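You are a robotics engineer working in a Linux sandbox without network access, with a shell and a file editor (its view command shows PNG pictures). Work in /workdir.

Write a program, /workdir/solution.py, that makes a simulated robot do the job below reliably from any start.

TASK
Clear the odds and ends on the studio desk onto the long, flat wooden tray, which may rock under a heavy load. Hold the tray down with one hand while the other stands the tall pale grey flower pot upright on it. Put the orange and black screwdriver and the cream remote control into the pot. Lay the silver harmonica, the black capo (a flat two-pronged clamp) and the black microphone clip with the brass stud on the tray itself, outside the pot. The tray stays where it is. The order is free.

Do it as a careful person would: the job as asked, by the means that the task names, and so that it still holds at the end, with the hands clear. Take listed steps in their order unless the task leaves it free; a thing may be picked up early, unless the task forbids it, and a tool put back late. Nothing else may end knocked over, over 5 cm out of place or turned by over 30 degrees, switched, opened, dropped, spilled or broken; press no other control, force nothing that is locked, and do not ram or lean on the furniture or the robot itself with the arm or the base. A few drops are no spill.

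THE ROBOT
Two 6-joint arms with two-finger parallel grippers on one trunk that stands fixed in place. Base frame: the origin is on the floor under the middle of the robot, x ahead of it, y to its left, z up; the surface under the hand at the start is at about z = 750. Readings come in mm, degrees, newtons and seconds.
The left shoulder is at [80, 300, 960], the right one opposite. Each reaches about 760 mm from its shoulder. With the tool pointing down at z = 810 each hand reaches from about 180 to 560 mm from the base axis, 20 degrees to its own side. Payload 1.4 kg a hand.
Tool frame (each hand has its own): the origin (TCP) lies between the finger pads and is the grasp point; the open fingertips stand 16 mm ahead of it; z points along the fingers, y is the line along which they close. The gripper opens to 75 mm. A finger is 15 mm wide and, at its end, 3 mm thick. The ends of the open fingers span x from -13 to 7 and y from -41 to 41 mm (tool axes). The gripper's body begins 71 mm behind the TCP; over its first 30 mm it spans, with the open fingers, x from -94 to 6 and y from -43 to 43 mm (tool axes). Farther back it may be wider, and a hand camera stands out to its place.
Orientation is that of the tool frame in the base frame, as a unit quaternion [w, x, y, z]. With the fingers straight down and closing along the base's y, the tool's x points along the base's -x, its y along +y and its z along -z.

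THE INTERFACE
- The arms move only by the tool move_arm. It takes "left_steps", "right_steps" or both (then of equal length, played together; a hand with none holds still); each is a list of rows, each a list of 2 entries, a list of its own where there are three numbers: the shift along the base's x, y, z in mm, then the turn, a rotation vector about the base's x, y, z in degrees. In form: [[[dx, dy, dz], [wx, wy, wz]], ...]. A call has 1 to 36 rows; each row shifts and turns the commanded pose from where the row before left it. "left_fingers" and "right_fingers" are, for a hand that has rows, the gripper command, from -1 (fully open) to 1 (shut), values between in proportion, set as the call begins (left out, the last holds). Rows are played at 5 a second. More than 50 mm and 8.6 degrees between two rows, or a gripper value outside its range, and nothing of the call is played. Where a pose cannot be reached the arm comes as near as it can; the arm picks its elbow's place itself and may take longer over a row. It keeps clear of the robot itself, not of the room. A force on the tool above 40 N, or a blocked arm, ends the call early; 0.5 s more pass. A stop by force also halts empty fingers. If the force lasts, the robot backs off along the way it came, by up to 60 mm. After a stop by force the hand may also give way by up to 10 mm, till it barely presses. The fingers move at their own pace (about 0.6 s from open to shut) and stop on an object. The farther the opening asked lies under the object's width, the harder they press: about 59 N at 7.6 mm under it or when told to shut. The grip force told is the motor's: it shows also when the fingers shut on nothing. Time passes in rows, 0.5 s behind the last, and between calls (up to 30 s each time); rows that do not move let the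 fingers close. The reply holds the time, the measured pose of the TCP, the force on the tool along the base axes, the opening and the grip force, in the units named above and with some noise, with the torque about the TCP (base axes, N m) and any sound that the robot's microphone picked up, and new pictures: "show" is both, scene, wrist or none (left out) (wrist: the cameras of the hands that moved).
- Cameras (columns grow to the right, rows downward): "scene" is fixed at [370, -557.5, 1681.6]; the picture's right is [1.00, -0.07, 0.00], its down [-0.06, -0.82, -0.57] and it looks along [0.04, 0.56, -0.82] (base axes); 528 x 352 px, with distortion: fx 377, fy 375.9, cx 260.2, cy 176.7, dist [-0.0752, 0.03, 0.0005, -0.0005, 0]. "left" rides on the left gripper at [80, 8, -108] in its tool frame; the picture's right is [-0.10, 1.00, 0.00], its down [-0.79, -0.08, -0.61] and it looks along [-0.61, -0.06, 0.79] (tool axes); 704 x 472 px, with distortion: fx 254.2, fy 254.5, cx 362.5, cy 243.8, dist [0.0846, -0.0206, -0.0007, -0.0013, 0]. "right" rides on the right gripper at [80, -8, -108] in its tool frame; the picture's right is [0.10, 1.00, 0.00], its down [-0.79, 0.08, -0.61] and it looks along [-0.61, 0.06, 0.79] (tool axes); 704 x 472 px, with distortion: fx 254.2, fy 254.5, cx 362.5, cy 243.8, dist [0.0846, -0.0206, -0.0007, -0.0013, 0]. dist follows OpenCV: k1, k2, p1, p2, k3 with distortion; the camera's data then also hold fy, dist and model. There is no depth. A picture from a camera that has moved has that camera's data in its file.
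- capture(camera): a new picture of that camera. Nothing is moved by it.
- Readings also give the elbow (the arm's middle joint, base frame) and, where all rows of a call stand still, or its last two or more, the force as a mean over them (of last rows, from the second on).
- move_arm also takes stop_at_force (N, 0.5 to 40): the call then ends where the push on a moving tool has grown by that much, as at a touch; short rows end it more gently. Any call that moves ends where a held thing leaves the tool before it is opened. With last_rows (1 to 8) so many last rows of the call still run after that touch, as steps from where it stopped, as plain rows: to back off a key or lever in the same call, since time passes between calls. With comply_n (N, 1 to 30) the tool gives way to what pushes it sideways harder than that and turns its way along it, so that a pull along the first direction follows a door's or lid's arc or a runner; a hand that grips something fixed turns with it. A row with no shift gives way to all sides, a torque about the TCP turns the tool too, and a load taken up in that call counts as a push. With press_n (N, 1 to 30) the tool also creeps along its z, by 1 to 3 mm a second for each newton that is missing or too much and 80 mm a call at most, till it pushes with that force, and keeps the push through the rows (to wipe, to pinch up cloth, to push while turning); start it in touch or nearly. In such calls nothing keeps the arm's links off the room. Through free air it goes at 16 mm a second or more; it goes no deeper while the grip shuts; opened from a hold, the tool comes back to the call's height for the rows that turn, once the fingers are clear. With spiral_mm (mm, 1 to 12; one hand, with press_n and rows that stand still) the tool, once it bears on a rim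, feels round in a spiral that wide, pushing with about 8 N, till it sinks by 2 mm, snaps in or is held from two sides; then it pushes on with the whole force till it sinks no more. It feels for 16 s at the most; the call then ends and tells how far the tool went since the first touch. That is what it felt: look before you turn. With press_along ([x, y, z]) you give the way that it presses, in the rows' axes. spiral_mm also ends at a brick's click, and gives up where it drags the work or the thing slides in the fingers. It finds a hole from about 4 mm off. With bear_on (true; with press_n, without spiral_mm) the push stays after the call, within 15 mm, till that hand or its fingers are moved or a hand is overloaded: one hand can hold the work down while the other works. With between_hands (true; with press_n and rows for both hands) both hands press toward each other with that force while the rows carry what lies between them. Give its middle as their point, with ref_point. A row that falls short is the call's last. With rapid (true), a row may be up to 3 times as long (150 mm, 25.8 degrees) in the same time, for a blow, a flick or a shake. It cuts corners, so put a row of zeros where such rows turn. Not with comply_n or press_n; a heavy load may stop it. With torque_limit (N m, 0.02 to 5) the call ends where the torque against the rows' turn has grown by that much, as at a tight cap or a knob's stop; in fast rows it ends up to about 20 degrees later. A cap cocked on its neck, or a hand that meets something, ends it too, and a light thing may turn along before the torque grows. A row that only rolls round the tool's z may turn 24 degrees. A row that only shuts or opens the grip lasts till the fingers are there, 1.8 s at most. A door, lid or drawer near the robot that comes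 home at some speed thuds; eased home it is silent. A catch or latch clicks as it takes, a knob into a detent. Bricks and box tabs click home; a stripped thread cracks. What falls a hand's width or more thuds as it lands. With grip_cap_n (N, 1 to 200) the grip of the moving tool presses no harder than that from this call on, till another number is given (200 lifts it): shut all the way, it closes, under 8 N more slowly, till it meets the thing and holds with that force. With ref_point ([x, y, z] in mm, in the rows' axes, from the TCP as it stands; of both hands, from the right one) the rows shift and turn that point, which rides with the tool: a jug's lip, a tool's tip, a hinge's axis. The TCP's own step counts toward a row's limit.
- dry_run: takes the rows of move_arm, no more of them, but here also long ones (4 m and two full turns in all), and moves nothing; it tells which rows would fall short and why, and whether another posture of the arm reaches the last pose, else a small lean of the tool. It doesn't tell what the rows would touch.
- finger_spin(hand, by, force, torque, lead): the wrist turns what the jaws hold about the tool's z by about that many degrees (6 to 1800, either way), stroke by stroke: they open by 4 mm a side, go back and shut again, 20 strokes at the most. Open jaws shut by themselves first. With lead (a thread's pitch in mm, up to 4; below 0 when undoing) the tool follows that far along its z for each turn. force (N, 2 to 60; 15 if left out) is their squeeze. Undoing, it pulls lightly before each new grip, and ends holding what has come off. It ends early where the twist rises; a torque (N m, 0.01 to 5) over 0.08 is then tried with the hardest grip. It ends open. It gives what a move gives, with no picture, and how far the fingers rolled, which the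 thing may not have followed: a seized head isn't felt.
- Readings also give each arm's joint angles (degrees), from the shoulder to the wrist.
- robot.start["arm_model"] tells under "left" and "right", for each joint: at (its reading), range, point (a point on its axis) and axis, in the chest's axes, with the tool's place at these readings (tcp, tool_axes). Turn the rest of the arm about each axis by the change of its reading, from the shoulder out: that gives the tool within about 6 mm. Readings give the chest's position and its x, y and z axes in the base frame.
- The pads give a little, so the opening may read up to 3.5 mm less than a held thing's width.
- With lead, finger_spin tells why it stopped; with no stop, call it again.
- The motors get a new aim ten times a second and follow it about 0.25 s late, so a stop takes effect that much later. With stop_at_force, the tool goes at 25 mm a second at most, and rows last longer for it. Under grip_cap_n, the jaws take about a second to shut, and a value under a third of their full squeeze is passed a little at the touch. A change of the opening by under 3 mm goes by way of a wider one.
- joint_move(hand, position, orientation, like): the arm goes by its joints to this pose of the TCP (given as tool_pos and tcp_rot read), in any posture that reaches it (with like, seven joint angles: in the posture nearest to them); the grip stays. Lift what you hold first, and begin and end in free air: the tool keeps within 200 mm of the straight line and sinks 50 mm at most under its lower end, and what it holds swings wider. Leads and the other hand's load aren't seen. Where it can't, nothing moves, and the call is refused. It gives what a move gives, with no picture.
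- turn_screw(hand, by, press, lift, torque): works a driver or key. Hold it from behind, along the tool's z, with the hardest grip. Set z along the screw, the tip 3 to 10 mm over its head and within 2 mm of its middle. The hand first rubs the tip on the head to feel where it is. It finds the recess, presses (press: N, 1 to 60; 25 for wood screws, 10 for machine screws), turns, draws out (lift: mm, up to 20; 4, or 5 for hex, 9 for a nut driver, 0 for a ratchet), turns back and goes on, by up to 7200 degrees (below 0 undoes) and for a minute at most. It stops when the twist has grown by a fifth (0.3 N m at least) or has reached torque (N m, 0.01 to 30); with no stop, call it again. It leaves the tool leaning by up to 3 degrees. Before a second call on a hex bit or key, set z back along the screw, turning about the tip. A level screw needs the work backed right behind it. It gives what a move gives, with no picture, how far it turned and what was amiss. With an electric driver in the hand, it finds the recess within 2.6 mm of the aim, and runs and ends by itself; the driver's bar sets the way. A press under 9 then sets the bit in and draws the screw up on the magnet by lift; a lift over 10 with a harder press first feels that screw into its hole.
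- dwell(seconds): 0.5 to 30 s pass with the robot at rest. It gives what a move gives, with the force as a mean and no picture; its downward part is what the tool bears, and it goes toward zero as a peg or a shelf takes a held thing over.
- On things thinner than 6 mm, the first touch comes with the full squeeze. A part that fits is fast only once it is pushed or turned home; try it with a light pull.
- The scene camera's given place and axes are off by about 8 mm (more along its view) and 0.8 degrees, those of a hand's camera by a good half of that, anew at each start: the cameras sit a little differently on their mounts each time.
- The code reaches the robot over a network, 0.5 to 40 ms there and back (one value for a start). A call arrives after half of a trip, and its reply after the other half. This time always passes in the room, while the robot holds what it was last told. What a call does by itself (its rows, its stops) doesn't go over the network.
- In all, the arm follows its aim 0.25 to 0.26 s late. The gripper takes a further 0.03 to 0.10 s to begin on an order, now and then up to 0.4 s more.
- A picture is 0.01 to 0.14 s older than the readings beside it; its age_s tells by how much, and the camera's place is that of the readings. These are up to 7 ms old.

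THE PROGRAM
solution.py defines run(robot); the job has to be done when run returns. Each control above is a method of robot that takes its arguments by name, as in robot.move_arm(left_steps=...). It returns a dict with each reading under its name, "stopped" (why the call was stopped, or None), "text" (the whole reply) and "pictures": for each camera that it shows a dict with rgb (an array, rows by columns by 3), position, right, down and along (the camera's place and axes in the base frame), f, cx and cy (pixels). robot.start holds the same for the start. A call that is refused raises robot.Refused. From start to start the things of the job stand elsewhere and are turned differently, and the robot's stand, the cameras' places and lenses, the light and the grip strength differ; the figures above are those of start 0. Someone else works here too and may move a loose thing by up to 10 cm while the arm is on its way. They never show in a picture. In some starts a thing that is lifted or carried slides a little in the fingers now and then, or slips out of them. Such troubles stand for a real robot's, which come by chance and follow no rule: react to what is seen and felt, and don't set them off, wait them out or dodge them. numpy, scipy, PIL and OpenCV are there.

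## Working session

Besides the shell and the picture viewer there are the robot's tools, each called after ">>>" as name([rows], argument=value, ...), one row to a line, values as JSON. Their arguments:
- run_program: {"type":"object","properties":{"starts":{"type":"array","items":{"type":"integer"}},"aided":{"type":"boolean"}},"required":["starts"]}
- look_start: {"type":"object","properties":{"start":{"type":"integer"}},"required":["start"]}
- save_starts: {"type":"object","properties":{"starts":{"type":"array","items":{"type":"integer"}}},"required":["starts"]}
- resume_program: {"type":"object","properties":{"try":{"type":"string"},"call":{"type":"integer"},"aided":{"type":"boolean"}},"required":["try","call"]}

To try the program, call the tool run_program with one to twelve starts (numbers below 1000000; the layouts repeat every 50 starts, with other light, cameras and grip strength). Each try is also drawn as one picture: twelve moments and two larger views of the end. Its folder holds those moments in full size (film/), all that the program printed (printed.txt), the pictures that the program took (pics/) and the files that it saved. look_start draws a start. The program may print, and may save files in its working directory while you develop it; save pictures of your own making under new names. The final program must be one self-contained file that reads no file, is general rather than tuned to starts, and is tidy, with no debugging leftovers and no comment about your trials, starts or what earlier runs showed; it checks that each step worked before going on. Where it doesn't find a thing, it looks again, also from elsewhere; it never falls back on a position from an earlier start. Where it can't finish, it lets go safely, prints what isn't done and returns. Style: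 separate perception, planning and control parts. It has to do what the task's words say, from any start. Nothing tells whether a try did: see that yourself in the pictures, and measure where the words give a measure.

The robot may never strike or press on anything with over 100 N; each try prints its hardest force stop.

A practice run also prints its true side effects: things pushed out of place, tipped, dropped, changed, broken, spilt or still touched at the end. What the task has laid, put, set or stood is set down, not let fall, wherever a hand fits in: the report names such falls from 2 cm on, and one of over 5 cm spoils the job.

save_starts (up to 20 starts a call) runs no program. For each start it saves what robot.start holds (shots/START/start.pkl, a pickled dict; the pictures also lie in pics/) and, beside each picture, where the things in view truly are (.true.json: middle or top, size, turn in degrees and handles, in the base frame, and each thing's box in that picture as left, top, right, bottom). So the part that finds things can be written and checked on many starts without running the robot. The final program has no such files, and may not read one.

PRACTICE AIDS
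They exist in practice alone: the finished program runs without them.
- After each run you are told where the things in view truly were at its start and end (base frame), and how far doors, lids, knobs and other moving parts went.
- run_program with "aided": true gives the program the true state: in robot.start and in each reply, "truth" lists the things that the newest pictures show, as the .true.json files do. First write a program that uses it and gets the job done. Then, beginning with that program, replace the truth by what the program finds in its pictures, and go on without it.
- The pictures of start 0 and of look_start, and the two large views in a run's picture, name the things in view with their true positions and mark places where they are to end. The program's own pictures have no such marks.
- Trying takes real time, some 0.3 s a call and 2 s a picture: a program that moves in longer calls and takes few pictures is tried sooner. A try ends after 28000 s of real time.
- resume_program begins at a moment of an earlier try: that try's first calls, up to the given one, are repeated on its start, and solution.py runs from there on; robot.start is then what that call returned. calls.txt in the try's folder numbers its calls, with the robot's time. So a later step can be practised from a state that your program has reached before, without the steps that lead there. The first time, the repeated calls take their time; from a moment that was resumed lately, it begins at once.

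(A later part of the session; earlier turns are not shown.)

```bash
cd /workdir && cat parts/x_log.py dev/build.sh dev/data.py dev/over.py dev/fake.py dev/world.py; ls; ls runs 2>/dev/null | head -50
```

```text
# ---- development only ----
import pickle, time, traceback
np.set_printoptions(precision=1, suppress=True, linewidth=200)
LOG = []
import builtins
TEXT=[]
def print(*a):
    line=' '.join(map(str,a));TEXT.append(line)
    if ECHO[0] or line.startswith(('Setback','Not done','All is')): builtins.print(line)
ECHO=[False]
def describe(T):
    R=T[:3,:3];tilt=np.degrees(np.arcsin(R[2,1]));yaw=np.degrees(np.arctan2(-R[0,1],R[1,1]));M=(turn(2,yaw)@turn(0,tilt)).T@R
    return '[%d %d %d y%d l%d t%d]'%(*T[:3,3],yaw,np.degrees(np.arctan2(M[0,2],-M[2,2])),tilt)
TAG=['']
TN={'pot':'flower pot','screwdriver':'cross screwdriver','remote':'remote control','capo':'capo','clip':'microphone clip','harmonica':'harmonica'}
class Proxy:
    def __init__(s, r): s.r=r; s.start=r.start; s.Refused=r.Refused; LOG.append(('start', r.start))
    def move_arm(s, **k):
        r=s.r.move_arm(**k); r['_args']=k; LOG.append((TAG[0], r))
        snd=[l for l in r['text'].split('\n') if 'sound' in l.lower() or 'short' in l.lower()]
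        if snd or r['stopped']: print('    !!', len(LOG)-1, r['stopped'], snd)
        return r
def wrap(cls, name, after):
    f=getattr(cls,name)
    def g(self,*a,**k):
        old=TAG[0]
        if cls is Job: TAG[0]=name
        try: out=f(self,*a,**k)
        finally: TAG[0]=old
        after(self,out,*a,**k); return out
    setattr(cls,name,g)
def _f(self,out,joints,speeds,**k):
    e=twist_between(forward_kinematics(self.side,joints[-1]),self.reading)
    print('   ',len(LOG)-1,TAG[0],self.side[0],'t%.0f'%self.reply['time_s'],describe(self.pose if self.calibration else self.reading),'e',e,'w',self.width,'b',(self.bias*10).round().astype(int))
wrap(Arm,'follow',_f)
wrap(Arm,'touch_down',lambda s,o,*a,**k:print('  touch %.1f'%o))
wrap(Arm,'grip',lambda s,o,g:print('  grip',s.width,'of',g.width))
def _t(self,name):
    t=self.things.get(name);return '%s %s'%(name,None if t is None else '%s q%.2f v%d'%(t.place,t.quality,[x is t.parts for x in SHAPES[name]].index(True)))
wrap(Desk,'find',lambda s,o,n,si:print('  find',_t(s,n),*(['pic',len(LOG)-1,'own',si[0].view.own_error] if len(si)==1 and si[0] is not True else [])))
wrap(Job,'__init__',lambda s,o,r:print('tray',s.desk.calibration.scene,s.desk.calibration.lip_side))
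for n in('approach','pick_up','hold_tray','release_tray','set_down','lower_into_pot','transfer','look_into_pot','recover','park','seek'): wrap(Job,n,lambda *a,**k:None)
_plan=plan_transfer
def plan_transfer(desk,name,*a,**k):
    t0=time.time();p=_plan(desk,name,*a,**k);g=p and p[0]
    if TAG[0]=='approach' or not p: print('plan' if TAG[0] else ' (ahead)',name,a[0],g and '%s %.1f w%d o%d skew%d %s'%(g.side,g.score,g.width,g.opening,g.skew,describe(g.pose)),'%.1fs'%(time.time()-t0))
    return p
_run=run
def run(robot):
    ECHO[0]=(getattr(robot,'replay',None) is True)
    try: _run(Proxy(robot))
    finally:
        if not (getattr(robot,'replay',None) is True):
            for _,r in LOG:
                r.get('pictures',{}).pop('scene',None)
                for p in r.get('pictures',{}).values(): p.pop('rgb',None)
            open('debug.txt','w').write('\n'.join(TEXT)+'\n')
            pickle.dump(LOG,open('log.pkl','wb'))
#!/bin/sh
cd /workdir; cat parts/[a-w]_*.py > solution.py; [ "$1" = final ] || cat parts/x_log.py >> solution.py; wc -l solution.py
# calibrated pictures of past tries, cached
from load import *
from logs import load_log
cv2.setNumThreads(1)
os.makedirs('/workdir/cache',exist_ok=True)
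def runs(*keys): return sorted(r for r in glob.glob('/workdir/runs/0*') if os.path.exists(r+'/log.pkl') and r.split('/')[-1]>'011' and (not keys or any(k in r+'.' for k in keys)))
def name(run): return run.split('/')[-1].replace('_start','s')
def get(run,only=None):
    if '/' not in run: run=runs(run+'.')[0]
    log=load_log(run);P=[(i,t,r,s) for i,(t,r) in enumerate(log) for s in SIGN if s in r.get('pictures',{})];f='/workdir/cache/'+name(run)+'.pkl'
    if not os.path.exists(f):
        C=Calibration([View(r,s) for _,_,r,s in P[:8]]);errs=[v.error for v in C.views];scenes=[C.scene]*8
        for _,_,r,s in P[8:]:
            v=View(r,s);C.add(v);errs.append(v.error);scenes.append(C.scene);v.tint=v.light=v.usable=None
        pickle.dump(({k:v for k,v in C.__dict__.items() if k!='views'},errs,scenes),open(f,'wb'))
    d,errs,scenes=pickle.load(open(f,'rb'));C=Calibration.__new__(Calibration);C.__dict__.update(d);C.scene=scenes[0];V=[]
    for k,((i,t,r,s),e,sc) in enumerate(zip(P,errs,scenes)):
        if only and not only(k,i,t): continue
        v=View(r,s);C.error=lambda *a:e;C.prepare(v);v.index,v.tag,v.tray,v.k=i,t,sc[:3],k;V.append(v)
    C.__dict__.pop("error",0);C.views=V[:8]
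    return C,V
def warm(run): get(run,lambda *a:False)
def pmap(f,a):
    from multiprocessing import Pool
    with Pool(2,maxtasksperchild=2) as p: return p.map(f,a,1)
def draw(view,things,crop=None):
    im=np.ascontiguousarray(view.lens['rgb']).copy()
    for t in things:
        for s in t.solids:
            px=view.project(s)
            if abs(px).max()<3000: cv2.polylines(im,[cv2.convexHull((px*8).astype(np.int32))],True,(255,0,255),1,16,3)
            if t.name=='pot': cv2.polylines(im,[(px[24:]*8).astype(np.int32)],True,(255,0,0),1,16,3)
    return im
if __name__=='__main__': pmap(warm,runs())
# replays a try with its own program and draws the model into the pictures as it stood when each was taken in
import sys,glob,cv2,numpy as np
from replay import *
from show import montage,lab
def draw(g,view,desk,things=None):
    im=np.ascontiguousarray(view.lens['rgb']).copy();C=desk.calibration
    for p in view.project(C.outline(C.scene,view.camera()[:3,3])[0]):
        if np.isfinite(p).all() and abs(p).max()<5000: cv2.circle(im,(int(p[0]*8),int(p[1]*8)),6,(0,255,0),-1,16,3)
    for t in (things or desk.things).values():
        for s in t.solids:
            px=view.project(s)
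            if abs(px).max()<3000: cv2.polylines(im,[cv2.convexHull((px*8).astype(np.int32))],True,(255,0,255),1,16,3)
            if t.name=='pot': cv2.polylines(im,[(px[24:]*8).astype(np.int32)],True,(255,0,0),1,16,3)
    return im
def over(run,idx,file=None):
    run=glob.glob('/workdir/runs/%s'%run)[0] if 'start' in run else glob.glob('/workdir/runs/%s_*'%run)[0]
    g={'__name__':'sol'};file=file or run+'/solution.py';exec(compile(open(file).read(),file,'exec'),g);J=g['Job'];init=J.__init__;jobs=[];ims={}
    R=Replay(load_log(run),max(max(idx)+1,7));g['ECHO']=[False]
    def hook(s,r):
        jobs.append(s);init(s,r)
        for k,v in enumerate(s.desk.calibration.views):
            if -k-1 in idx: ims[-k-1]=lab(draw(g,v,s.desk),'survey %d %s'%(k,v.side))
    J.__init__=hook;find=g['Desk'].find
    def f(s,n,sights,*a,**k):
        out=find(s,n,sights,*a,**k)
        if R.k in idx and len(sights)==1: ims[R.k]=lab(draw(g,sights[0].view,s),'%d %s'%(R.k,n))
        return out
    g['Desk'].find=f;g['print']=lambda *a:None
    try: g['run'](R)
    except End: pass
    return g,jobs[0],ims
if __name__=='__main__':
    g,J,ims=over(sys.argv[1],[int(a) for a in sys.argv[4].split(',')])
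    montage(list(ims.values()),int(sys.argv[2]),'/workdir/pics/v.png',int(sys.argv[3]))
    C=J.desk.calibration
    for v in C.views: print(v.side,v.error,v.own_error)
    for s in C.mounts: print(s,(C.mounts[s]-[v for v in C.views if v.side==s][0].given_mount)[:3,3],C.offsets[s],C.wood_tint[s])
# kinematic stand-in with perception stubbed, only to catch errors and planning gaps before a try
import sys,pickle,numpy as np,builtins,time
import world
def fake(k,quiet=False,moves=None):
    g={'__name__':'sol'};exec(compile(open('/workdir/solution.py').read(),'/workdir/solution.py','exec'),g)
    for n in('Desk','Thing','SHAPES'): setattr(world,n,g[n])
    D=world.layout(k);C=D.calibration;C.error=lambda s,q:np.zeros(6);start=world.getlog(world.SURVEYS[0])[0][1]
    C.mounts={s:g['View'](start,s).given_mount for s in g['SIGN']};truth=dict(D.things);jobs=[]
    if moves: moves(D,g);truth=dict(D.things)
    class Robot:
        replay=True;Refused=KeyError
        def __init__(s): s.start=start;s.T={h:g['read_pose'](start,h) for h in g['SIGN']};s.w={h:75 for h in s.T};s.t=0
        def move_arm(s,**a):
            r=dict(start)
            for h in s.T:
                arm=jobs[0].arms[h]
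                for u,v in a.get(h+'_steps',[]):
                    assert np.linalg.norm(u)<=50 and np.linalg.norm(v)<=8.6,(u,v)
                    s.T[h]=g['nudged'](s.T[h],np.r_[u,v]);s.t+=.2
                q=g['inverse_kinematics'](h,s.T[h]);q=q+arm.sag(q);T=g['forward_kinematics'](h,q)
                if g['joint_margin'](q)<-5: print('LIMIT',k,h,q)
                if h+'_fingers' in a: s.w[h]=(1-a[h+'_fingers'])*37.5 or getattr(s,'expect',0)*(not getattr(s,'hold',0))
                P=g['apply'](T,np.vstack([g['hand_points'](s.w[h])[0]]+([arm.held.load] if arm.held else [])))
                low=(P[:,2]-np.where(g['on_tray'](C.tray,P),758,750)).min();T[2,3]-=min(low,0)
                x,y,z,w=g['Rotation'].from_matrix(T[:3,:3]).as_quat();r[h+'_tcp_rot']=[w,x,y,z];r[h+'_tool_pos']=T[:3,3];r[h+'_width']=s.w[h]
            r['time_s']=s.t;return r
    R=Robot();J=g['Job'];init=J.__init__
    def hook(s,r): jobs.append(s);init(s,r)
    J.__init__=hook;g['Desk'].note_clutter=lambda s,v:None;J.sight=lambda s,a:True
    def find(s,n,*a): s.things.setdefault(n,truth[n]);return True
    g['Desk'].find=find;g['Desk']=lambda v:D
    grip=g['Arm'].grip
    def gr(s,grasp): R.expect=grasp.width;grip(s,grasp);R.expect=0
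    g['Arm'].grip=gr
    for t in D.things.values(): t.quality=.9
    lines=[]
    if quiet: g['print']=lambda *a:lines.append(' '.join(map(str,a)))
    t0=time.time();g['run'](R)
    if quiet: print(k,'%ds'%(time.time()-t0),' | '.join(l for l in lines if l.startswith(('Set','Not','All','LIM') if quiet>1 else('plan','Set','Not','All','LIM'))).replace('plan ',''),flush=True)
    return g,jobs[0]
def job(k): fake(int(k),int(sys.argv[1]))
if __name__=='__main__':
    import cv2;cv2.setNumThreads(1)
    from multiprocessing import Pool
    with Pool(2) as p: p.map(job,sys.argv[2:],1)
# layouts built from the saved truth, for trying the planner without the robot
from load import *
import copy
NAMES={'pot':'flower pot','screwdriver':'cross screwdriver','remote':'remote control','capo':'capo','clip':'microphone clip','harmonica':'harmonica'}
def base():
    if not os.path.exists('/tmp/base.pkl'):
        D=Desk(views_of(SURVEYS[0]));pickle.dump((D.wood_seen,D.other_seen),open('/tmp/base.pkl','wb'))
    return pickle.load(open('/tmp/base.pkl','rb'))
W,O=base()
class Cal:
    def joints(s,side,T): return inverse_kinematics(side,T)
def layout(k):
    t={}
    for c in('left','right','scene'): t.update(TRUTH(k,c))
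    o=np.array(t['capo']['centre'][:2])-[574,-48];D=Desk.__new__(Desk);C=D.calibration=Cal();tr=t['keyboard tray']
    C.tray=np.r_[tr['centre'][:2],(tr['yaw']+180)%180-90];C.scene=np.r_[C.tray,348+o[0]];C.lip_side=-1 if tr['yaw']<0 else 1
    sh=(int(round((o[0]+2)/2)),int(round((o[1]-50)/2)));D.wood_seen=np.roll(W,sh,(1,2));D.other_seen=np.roll(O,sh,(1,2))
    D.things={'tablet':Thing('tablet',SHAPES['tablet'][0],[680+o[0],42+o[1],0],DESK)}
    for n,tn in NAMES.items():
        c=np.array(t[tn]['centre'][:2],float);yaw=t[tn]['yaw']+{'remote':90,'capo':90,'clip':90}.get(n,0);v=0
        if n=='clip':
            if t[tn]['tilt']: v=1
            else: c+=turn(2,yaw)[:2,1]*9
        D.things[n]=Thing(n,SHAPES[n][v],np.r_[c,0 if n=='pot' else yaw],DESK)
    return D
def describe(T):
    R=T[:3,:3];tilt=np.degrees(np.arcsin(R[2,1]));yaw=np.degrees(np.arctan2(-R[0,1],R[1,1]));M=(turn(2,yaw)@turn(0,tilt)).T@R
    return '[%d %d %d y%d l%d t%d]'%(*T[:3,3],yaw,np.degrees(np.arctan2(M[0,2],-M[2,2])),tilt)
cache
dev
parts
parts_015
pics
runs
shots
solution.py
start0
004_start5
005_start9
006_start5
007_start5
008_start5
009_start5
010_start5
011_start23
011_start36
011_start39
011_start4
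011_start44
011_start9
012_start5
013_start5
014_start1
014_start3
014_start4
014_start9
015_start1
015_start10
015_start25
015_start36
015_start39
015_start44
```

```bash
cd /workdir && ls runs/015_start39 runs/015_start39/film | head -40; cat runs/015_start39/debug.txt | head -120; cat dev/feat.py dev/replay.py dev/logs.py dev/load.py dev/show.py dev/overs.py
```

```text
runs/015_start39:
calls.txt
debug.txt
film
film.png
log.pkl
pics
printed.txt
solution.py

runs/015_start39/film:
00_0s.png
01_44s.png
02_63s.png
03_94s.png
04_122s.png
05_147s.png
06_178s.png
07_211s.png
08_252s.png
09_301s.png
10_355s.png
11_403s.png
    1 __init__ l t2 [368 128 948 y-20 l0 t0] e [-1.7 -1.8 -2.   0.2  0.4 -0.2] w 75.2 b [0 0 0 0 0 0]
    2 __init__ l t4 [461 57 992 y-32 l22 t0] e [ 1.2 -3.   2.6  0.  -0.3 -0.3] w 75.2 b [ 0  0  7 -7 -2  0]
    3 __init__ l t6 [499 241 936 y-7 l13 t0] e [-1.   1.2 -3.9 -0.   0.4  0.1] w 75.2 b [ 0  0  1 -3 -1  0]
    4 __init__ r t8 [367 -125 948 y20 l0 t0] e [-2.7  4.2 -1.1  0.3  0.5  0. ] w 74.9 b [-1  0  0  0  0  0]
    5 __init__ r t10 [462 -78 990 y29 l22 t0] e [ 2.4  2.   0.1 -0.1 -0.2 -0.3] w 74.9 b [-1  0  3 -3 -3 -3]
    6 __init__ r t12 [471 -271 984 y4 l21 t0] e [ 1.2 -1.1 -5.7 -0.1  0.2  0.4] w 74.9 b [-1 -4  3  1 -3 -3]
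  find pot [ 669.  -120.5    0. ] q0.78 v0
  find screwdriver [626.8 219.6  94.3] q0.62 v0
  find clip [518.9 292.5  -5. ] q0.80 v0
  find capo [625.    0.   -1.6] q0.86 v0
  find remote [ 427.6 -312.2  110.4] q0.80 v0
  find harmonica [437.9 319.9  88.1] q0.71 v0
  find tablet [736.  87.   0.] q0.95 v0
tray [474.7  15.    4.6 397.6] 1
 (ahead) capo -110.0 None 2.2s
 (ahead) capo -110.0 None 0.8s
 (ahead) clip -110.0 None 5.8s
 (ahead) clip -110.0 None 7.8s
 (ahead) capo -110.0 None 1.8s
 (ahead) clip -110.0 None 7.7s
 (ahead) capo -110.0 None 2.6s
 (ahead) capo -110.0 None 1.5s
plan clip -110.0 left 2.2 w55 o75 skew0 [518 286 765 y-95 l-6 t0] 0.7s
    7 park r t44 [234 -300 920 y0 l5 t0] e [-0.3 -0.9  0.8  0.1 -0.2 -0.1] w 74.9 b [-1 -4  3  1 -2 -3]
    8 approach l t48 [517 284 824 y-94 l-5 t0] e [-0.8 -2.  -1.3 -0.2 -0.3  0.2] w 75.2 b [ 0  3  1 -1  1 -4]
  find clip [520.4 291.6  -3.4] q0.87 v0 pic 8 own [ 0.   0.7  0.4 -0.   0.  -0. ]
    9 pick_up l t50 [518 284 776 y-93 l-5 t0] e [-1.1 -0.9 -1.4 -0.1  0.4 -0.5] w 75.2 b [ 0  3  1 -1  1 -4]
    10 pick_up l t52 [518 286 771 y-93 l-6 t0] e [-1.   1.1 12.5  0.1  0.2  0.1] w 75.2 b [ 0  3  1 -1  1 -4]
  touch 5.5
  grip 54.1 of 55
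    12 pick_up l t57 [515 287 811 y-93 l-6 t-1] e [-0.9  0.6 -4.   0.1  0.6 -0.3] w 54.1 b [ 0 -3  1 -1  1 -4]
    13 transfer l t59 [450 176 819 y-94 l-6 t0] e [ 1.1 -0.6  0.9 -0.  -0.2 -0.8] w 54.1 b [ 0 -3  1 -1  0  3]
    14 set_down l t60 [449 176 786 y-93 l-5 t0] e [-0.3 -0.3  0.7 -0.1 -0.3  0.2] w 54.1 b [ 0 -3  1 -1  0  3]
    15 set_down l t63 [450 177 778 y-93 l-5 t0] e [ 1.5 -0.1 11.8 -0.2 -0.7  0.4] w 54.1 b [ 0 -3  1 -1  0  3]
  touch 4.8
    16 set_down l t64 [451 177 779 y-92 l-5 t0] e [ 0.6  0.7  0.6 -0.1 -0.1  0.2] w 54.1 b [ 0 -3  1 -1  0  3]
    18 set_down l t68 [454 177 841 y-92 l-5 t1] e [-0.2  0.   1.4 -0.1  0.1  0.2] w 75.1 b [ 0 -3  1 -1  0  2]
  find clip [450.6 183.4  -4.5] q0.86 v0 pic 19 own [-0.7 -1.4  1.   0.   0.  -0.2]
 (ahead) capo -110.0 None 2.3s
 (ahead) capo -110.0 None 0.8s
plan capo -110.0 left 0.8 w9 o30 skew0 [605 -9 771 y77 l-12 t-24] 0.6s
    20 approach l t88 [608 -9 837 y77 l-12 t-24] e [ 3.   0.5  6.5 -0.3 -0.8  0.3] w 49.9 b [ 0  4 -2 -1 -1  2]
  find capo [625.7  -0.7  -1.6] q0.83 v0 pic 20 own [-0.5 -0.9 -1.3 -0.1 -0.  -0.2]
    21 pick_up l t90 [603 -10 780 y77 l-12 t-23] e [-2.9 -0.6 -2.8  0.1  0.9  0.2] w 30.2 b [ 0  4 -2 -1 -1  2]
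    22 pick_up l t92 [603 -8 775 y77 l-12 t-22] e [-2.3  1.7 11.4  0.1  1.  -0. ] w 30.0 b [ 0  4 -2 -1 -1  2]
  touch 4.3
Setback: the fingers did not shut on the capo
    24 recover l t95 [606 -9 770 y77 l-12 t-23] e [-0.5 -0.4 -0.8 -0.   0.2 -0. ] w 0.1 b [ 0  4 -2 -1 -1  2]
    26 recover l t99 [618 -12 832 y78 l-13 t-26] e [ 0.2  0.5 -4.6  0.1  0.5 -0. ] w 30.3 b [ 0 -7  4 -3 -1  2]
    27 park l t103 [310 329 900 y0 l5 t0] e [ 0.7 -0.   0.2 -0.  -0.5  0.2] w 30.3 b [ 0 -7  4  1  0  0]
    28 seek r t108 [526 -82 901 y-93 l-17 t13] e [-1.4 -2.4  1.9 -0.1 -0.2  0.5] w 74.9 b [ 2  2 -1  0 -2  5]
  find capo [588.3  58.6 331.8] q0.66 v1 pic 28 own [-0.5 -0.5  0.4 -0.   0.1 -0.1]
plan harmonica -110.0 left 2.8 w28 o58 skew0 [438 324 766 y-91 l0 t0] 2.7s
    29 park r t122 [233 -299 919 y0 l4 t0] e [-1.4  0.5 -0.6  0.2  0.  -0.6] w 74.9 b [ 2  2 -1  0  0  0]
    30 approach l t126 [436 323 830 y-91 l0 t0] e [-1.6 -0.4  4.1 -0.2 -0.2  0.1] w 57.9 b [ 0  1  0 -2  0 -1]
  find harmonica [436.3 318.5  90. ] q0.74 v0 pic 30 own [-0.6  0.1  0.1  0.   0.   0.1]
    31 pick_up l t128 [435 322 776 y-90 l0 t0] e [-0.3 -0.4 -1.8  0.2  0.2 -0.4] w 57.9 b [ 0  1  0 -2  0 -1]
    32 pick_up l t130 [435 323 769 y-89 l0 t0] e [-0.7  1.1 10.5  0.3 -0.   0.2] w 57.9 b [ 0  1  0 -2  0 -1]
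  touch 3.5
  grip 27.4 of 28
    34 pick_up l t134 [432 323 813 y-89 l0 t0] e [-0.9 -0.4 -1.  -0.1  0.2 -0. ] w 27.4 b [ 0  0  0 -2  0 -1]
    35 transfer l t138 [460 85 818 y-120 l0 t0] e [ 0.3 -2.3 -0.7 -0.  -0.  -0.3] w 27.4 b [ 0  0  0 -2  0  0]
    36 set_down l t140 [460 87 785 y-119 l0 t0] e [ 0.6  0.1 -0.2 -0.3 -0.2  0.2] w 27.4 b [ 0  0  0 -2  0  0]
    37 set_down l t142 [460 86 777 y-120 l0 t0] e [ 0.6 -0.6 11.  -0.1 -0.5 -0.2] w 27.4 b [ 0  0  0 -2  0  0]
  touch 4.0
    38 set_down l t143 [460 86 778 y-120 l0 t0] e [-0.3 -0.5  0.5 -0.  -0.   0. ] w 27.4 b [ 0  0  0 -2  0  0]
    40 set_down l t147 [462 86 835 y-120 l0 t1] e [-0.3  1.4 -3.6 -0.1  0.2 -0.1] w 50.4 b [ 0 -1 -6  4  0  0]
  find harmonica [461.4  79.9  60. ] q0.71 v0 pic 41 own [ 0.3 -0.8 -0.7  0.2  0.  -0.2]
 (ahead) capo -110.0 None 4.7s
 (ahead) capo -110.0 None 6.6s
plan capo -140.0 right 1.1 w43 o66 skew-12 [585 48 766 y49 l42 t0] 2.6s
    42 park l t167 [309 332 902 y0 l5 t0] e [-0.6  2.7  2.2  0.4 -0.3 -0. ] w 56.5 b [ 0 -1 -6  2  0  3]
    43 approach r t171 [586 48 827 y50 l42 t0] e [ 1.2  0.2  1.   0.5 -0.5  0.2] w 65.8 b [ 3  5 -9  5  4  0]
  find capo [588.9  56.3 -10.5] q0.78 v0 pic 43 own [-0.6 -0.9 -0.8  0.   0.1  0.1]
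plan capo -140.0 left 0.8 w43 o66 skew12 [591 64 772 y-88 l29 t8] 0.7s
    44 park r t178 [236 -299 921 y0 l5 t0] e [ 1.6  0.2  1.7 -0.3 -0.1  0.1] w 65.8 b [ 0  3 -3  5  4  0]
    45 approach l t182 [591 63 838 y-88 l29 t8] e [ 0.1 -0.5  6.   0.1 -0.5  0.3] w 66.3 b [  0   9 -12   4  -4   0]
  find capo [587.8  54.1 -11.6] q0.88 v0 pic 45 own [-0.5 -0.  -1.1 -0.1 -0.1 -0. ]
    46 pick_up l t185 [587 62 779 y-89 l29 t6] e [-3.8  0.8 -5.   0.   1.1 -0.3] w 66.3 b [  0   9 -12   4  -4   0]
    47 pick_up l t187 [587 61 773 y-89 l30 t7] e [-2.8 -0.1  8.3 -0.1  0.9 -0.1] w 66.5 b [  0   9 -12   4  -4   0]
  touch 1.3
  grip 43.2 of 43
    49 pick_up l t191 [595 60 812 y-89 l30 t8] e [ 0.7  1.3 -6.5  0.   0.1 -0.2] w 43.2 b [  0   2 -13   9  -4   0]
    50 transfer l t196 [469 -7 823 y3 l29 t7] e [ 0.9 -3.2 -1.2 -0.4  0.5 -0.2] w 43.2 b [ 0 -7  2  2  2  1]
    51 set_down l t197 [468 -4 797 y3 l30 t7] e [ 0.3  0.   5.5 -0.2 -0.3  0.1] w 43.2 b [ 0 -7  2  2  2  1]
    52 set_down l t200 [469 -4 783 y3 l30 t7] e [ 0.7 -0.  10.1 -0.2 -0.7  0.2] w 43.2 b [ 0 -7  2  2  2  1]
  touch 3.1
    53 set_down l t201 [469 -4 784 y3 l30 t7] e [-0.2 -0.3  0.8  0.   0.1 -0.1] w 43.2 b [ 0 -7  2  2  2  1]
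    55 set_down l t205 [470 -1 845 y3 l30 t7] e [0.7 2.5 2.2 0.1 0.1 0.2] w 64.9 b [ 0 -7  2  2  2  1]
  find capo [478.8  -4.3  98.4] q0.91 v0 pic 56 own [-0.8  0.4 -1.4  0.   0.  -0.1]
plan pot -140.0 right 1.4 w9 o52 skew0 [680 -188 915 y10 l48 t0] 1.2s
    57 hold_tray l t211 [498 161 841 y0 l0 t0] e [ 1.6  5.1  7.   0.5 -0.6  0.3] w 0.0 b [ 0  3  0  2 -4  1]
    58 hold_tray l t213 [495 156 786 y0 l0 t0] e [-1.5 -0.2  0.7  0.1  0.2  0.2] w 0.0 b [ 0  3  0  2 -4  1]
    59 hold_tray l t215 [495 158 776 y0 l0 t0] e [-1.9  1.9  9.4 -0.1  0.5  0.4] w 0.0 b [ 0  3  0  2 -4  1]
  touch 2.5
    61 approach r t220 [685 -188 976 y9 l48 t0] e [ 4.8 -0.1  1.3 -0.4 -0.5 -0.2] w 52.3 b [ 0  3 -3  5  4  0]
  find pot [ 675.5 -119.     0. ] q0.74 v0 pic 61 own [0. 0. 0. 0. 0. 0.]
    62 pick_up r t224 [683 -188 895 y9 l45 t0] e [ -3.8  -0.9 -20.3  -0.7   2.   -0.2] w 52.3 b [ 0  3 -3  5  4  0]
  grip 11.7 of 9
    64 pick_up r t229 [686 -183 943 y9 l47 t0] e [ 0.3 -2.5 -2.  -0.4 -0.2 -0.4] w 11.6 b [  0   6 -15  16  -1   0]
    !! 65 stopped in row 12 (right hand): the held thing left the tool; the commanded pose is now the measured one []
Setback: stopped in row 12 (right hand): the held thing left the tool; the commanded pose is now the measured one
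    66 recover r t233 [610 -165 1014 y11 l54 t2] e [-0.2 -0.2  1.  -0.1  0.2 -0.1] w 0.0 b [ 0  3 -3  5  4  0]
    68 recover r t237 [612 -166 1072 y11 l54 t2] e [ 1.4 -0.5 -2.5 -0.2  0.4  0. ] w 30.1 b [ 0  3 -3  5  4  0]
    69 release_tray l t239 [491 160 813 y0 l-1 t0] e [ -4.1   2.1 -22.2  -0.1   1.   -0. ] w 0.0 b [ 0  3  0  2 -4  1]
    70 release_tray l t240 [491 161 833 y0 l-1 t0] e [ 0.7  0.8 -0.1  0.  -0.  -0. ] w 0.0 b [ 0  1  0  2 -4  1]
    71 park l t243 [313 329 904 y0 l5 t0] e [ 3.5 -0.9  4.9 -0.2 -0.7  0.4] w 0.0 b [-1  1 10 -4 -2 -4]
    72 seek r t245 [533 -93 1007 y14 l29 t11] e [ 1.2 -0.3 -2.7 -0.6  0.6  0. ] w 75.1 b [ 0  2  7 -3  1  2]
  find pot [ 627. -147.    0.] q0.80 v0 pic 72 own [-0.4 -0.4 -0.7 -0.1  0.  -0.1]
plan pot -140.0 right 1.8 w9 o52 skew0 [638 -214 915 y10 l42 t0] 1.2s
    73 park r t252 [233 -298 917 y0 l3 t0] e [-1.9  2.3 -3.3 -0.2  1.5 -0.4] w 75.1 b [ -8 -11   7  -3   1 -10]
    74 hold_tray l t255 [496 154 837 y0 l0 t0] e [-0.2 -2.3  3.6 -0.2 -0.3 -0.7] w 0.0 b [-1  5 10 -4 -1 -1]
    75 hold_tray l t256 [496 158 784 y0 l0 t0] e [ 0.1  1.9 -1.2  0.1  0.2  0.1] w 0.0 b [-1  5 10 -4 -1 -1]
    76 hold_tray l t258 [495 157 776 y0 l0 t0] e [-1.   0.4  9.3  0.   0.2  0. ] w 0.0 b [-1  5 10 -4 -1 -1]
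  touch 2.3
    78 approach r t264 [642 -223 979 y9 l42 t0] e [ 3.7 -9.2  4.3 -0.3 -0.6 -0.1] w 52.0 b [  2 -11  11  -7   1  -6]
  find pot [ 627. -144.    0.] q0.78 v0 pic 78 own [0. 0. 0. 0. 0. 0.]
    79 pick_up r t267 [638 -210 914 y10 l41 t0] e [-0.4  2.  -0.9 -0.5  0.2  0.4] w 52.0 b [  2 -11  11  -7   1  -6]
  grip 9.6 of 9
    81 pick_up r t272 [639 -210 956 y10 l42 t0] e [ 1.  -0.6 -1.8 -0.5 -0.4  0.1] w 9.3 b [  2 -11   3   5  -2  -6]
# features of true and of best false matches, in surveys and in single pictures
from data import *
import world
FLAT=['screwdriver','clip','capo','remote','harmonica']
def truth(run,C):
    L=world.layout(int(run.split('start')[-1])%50);o=np.r_[C.tray[:2]-L.tray[:2],0]
    return {n:Thing(n,SHAPES[n][[p is t.parts for p in world.SHAPES[n]].index(True)],t.place+o,DESK) for n,t in L.things.items()}
def crop(s,t,size=90):
    v=s.view;m=v.project(t.pose[None,:3,3]+[0,0,8])[0];r=80*s.pixels_per_mm(t.pose[:3,3]);M=np.array([[size/2/r,0,size/2-m[0]*size/2/r],[0,size/2/r,size/2-m[1]*size/2/r]])*1.5
    im=cv2.warpAffine(v.lens['rgb'],M,(int(size*1.5),)*2,flags=cv2.INTER_AREA)
    for so in t.solids: cv2.polylines(im,[cv2.convexHull(((v.project(so)@M[:,:2].T+M[:,2])*8).astype(np.int32))],True,(255,0,255),1,16,3)
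    return im
def rec(run,kind,label,S,t,err=0):
    seen=sorted((s for s in S if s.share_seen(t)>.4),key=lambda s:np.linalg.norm(s.camera[:3,3]-t.pose[:3,3]))[:4]
    if not seen: return []
    return [dict(run=name(run),kind=kind,true=label,name=t.name,f1=features(seen,t,1),f4=features(seen,t,4),q=t.quality,err=err,place=t.place,d=np.linalg.norm(seen[0].camera[:3,3]-t.pose[:3,3]),seen=seen[0].share_seen(t),im=crop(seen[0],t))]
def one(run):
    log=getlog(run);C,V=get(run);T=truth(run,C);D=Desk.__new__(Desk);D.calibration=C;D.wood_seen=0;S=[D.sight(v) for v in V[:8]];out=[]
    taken={n:min([i for i,(tag,r) in enumerate(log) for s in SIGN if tag=='pick_up' and s+'_steps' in r['_args'] and r[s+'_width']<50+8*(n=='clip') and r['_args'].get(s+'_fingers')==1 and np.linalg.norm(np.array(r[s+'_tool_pos'][:2])-T[n].place[:2])<95]+[999]) for n in T}
    def test(S,kind,names,index):
        for n in names:
            if taken[n]<index: continue
            for s in S: s.hide([t for m,t in T.items() if m!=n and m!='tablet' and taken[m]>index])
            t=fit(S,T[n],(6,3,1.5,.7));allowed=D.possible_cells(n)
            if max(s.share_seen(T[n]) for s in S)>.7: out.extend(rec(run,kind,True,S,t,np.linalg.norm(t.place[:2]-T[n].place[:2])+1000*(not allowed[plan_cell(t.place)])))
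            if kind=='survey': T[n]=t
            if min(taken.values())<index and not (name(run) in('015s1',) ): continue
            for s in S: s.hide([t for m,t in T.items() if m!='tablet'])
            for f in search(S,n,C.tray,allowed&(np.linalg.norm(PLAN[...,:2]-T[n].place[:2],axis=-1)>40))[:3]:
                if allowed[plan_cell(f.place)]: out.extend(rec(run,kind,False,S,f))
    test(S,'survey',FLAT,0);del S
    for v in V[8:22]: test([D.sight(v)],v.index,FLAT,v.index)
    return out
if __name__=='__main__': pickle.dump(sum(pmap(one,runs(*sys.argv[1:])),[]),open('/tmp/feat.pkl','wb'))
# feeds a try's recorded replies to the program, to look at its decisions again
import sys,runpy,pickle,numpy as np
sys.path.insert(0,'/workdir/dev')
from logs import load_log
class End(BaseException): pass
class Replay:
    replay=True;Refused=KeyError
    def __init__(s,log,n): s.log=log[:n];s.start=log[0][1];s.k=0
    def move_arm(s,**k):
        s.k+=1
        if s.k>=len(s.log): raise End
        return s.log[s.k][1]
def replay(run,n=None,file='/workdir/solution.py'):
    g={'__name__':'sol'};exec(compile(open(file).read(),file,'exec'),g);J=g['Job'];init=J.__init__;jobs=[]
    def hook(s,r): jobs.append(s);init(s,r)
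    J.__init__=hook
    try: g['run'](Replay(load_log(run),n))
    except End: pass
    return g,jobs[0]
if __name__=='__main__': replay(sys.argv[1],int(sys.argv[2]) if len(sys.argv)>2 else None)
import pickle,glob,json,cv2,numpy as np
def load_log(run):
    if not run.startswith(('runs','/')): run=glob.glob('/workdir/runs/%s_*'%run)[0]
    log=pickle.load(open(run+'/log.pkl','rb'))
    for side in('left','right'):
        files=sorted(glob.glob(run+'/pics/*_%s.png'%side))
        for _,r in log:
            p=r.get('pictures',{}).get(side)
            if p is not None and 'rgb' not in p:
                f=files.pop(0);p['rgb']=np.ascontiguousarray(cv2.imread(f)[:,:,::-1])
    return log
import sys,pickle,glob,time,os
sys.path[:0]=['/workdir/dev']
from show import montage,lab
def load(*parts):
    src=''.join(open(f'/workdir/parts/{p}').read() for p in parts);open('/tmp/cat.py','w').write(src)
    g={'__name__':'sol'};exec(compile(src,'/tmp/cat.py','exec'),g);return g
def allparts(): return sorted(p for p in os.listdir('/workdir/parts') if p[0]!='x' and p.endswith('.py'))
globals().update({k:v for k,v in load(*allparts()).items() if not k.startswith('__')})
from common import T as TRUTH
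np.set_printoptions(precision=1,suppress=True,linewidth=170)
def getlog(path): return pickle.load(open(path+'/log.pkl','rb'))
def truth_of(path): return TRUTH(int(path.rstrip('/').split('start')[-1])%50,'scene')
def views_of(path): 
    o=[]
    for t,r in getlog(path):
        for s in SIGN:
            if s in r.get('pictures',{}) and 'time_s' in r: v=View(r,s);v.tag=t;o.append(v)
    return o
SURVEYS=sorted(glob.glob('/workdir/runs/011_*'))
import sys,pickle,cv2,numpy as np
def montage(ims,cols,path,w=None):
    if w: ims=[cv2.resize(i,(w,int(w*i.shape[0]/i.shape[1])),interpolation=cv2.INTER_AREA if w<i.shape[1] else cv2.INTER_CUBIC) for i in ims]
    H=max(i.shape[0] for i in ims);W=max(i.shape[1] for i in ims)
    rows=-(-len(ims)//cols);m=np.zeros((rows*H,cols*W,3),np.uint8)
    for k,i in enumerate(ims): m[k//cols*H:k//cols*H+i.shape[0],k%cols*W:k%cols*W+i.shape[1]]=i
    cv2.imwrite(path,m[:,:,::-1])
def lab(im,t):
    im=np.ascontiguousarray(im).copy();cv2.putText(im,t,(5,22),0,.7,(255,255,0),2);return im
if __name__=='__main__':
    from logs import load_log;log=load_log(sys.argv[1]);cams=sys.argv[2].split(',')
    tags=sys.argv[5].split(',') if len(sys.argv)>5 else None
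    ims=[lab(r['pictures'][c]['rgb'],f'{i} {t} {c}') for i,(t,r) in enumerate(log) for c in cams if c in r.get('pictures',{}) and (not tags or t in tags or str(i) in tags)]
    montage(ims,int(sys.argv[3]),'/workdir/pics/v.png',int(sys.argv[4]))
import sys;sys.path.insert(0,'/workdir/dev')
from over import *
from multiprocessing import Pool
def one(a): return [lab(i,' '*14+a[0]) for i in over(a[0],[int(x) for x in a[1].split(',')])[2].values()]
if __name__=='__main__':
    cv2.setNumThreads(1)
    with Pool(2) as p: ims=sum(p.map(one,[a.split(':') for a in sys.argv[3:]],1),[])
    montage(ims,int(sys.argv[1]),'/workdir/pics/v.png',int(sys.argv[2]))
```

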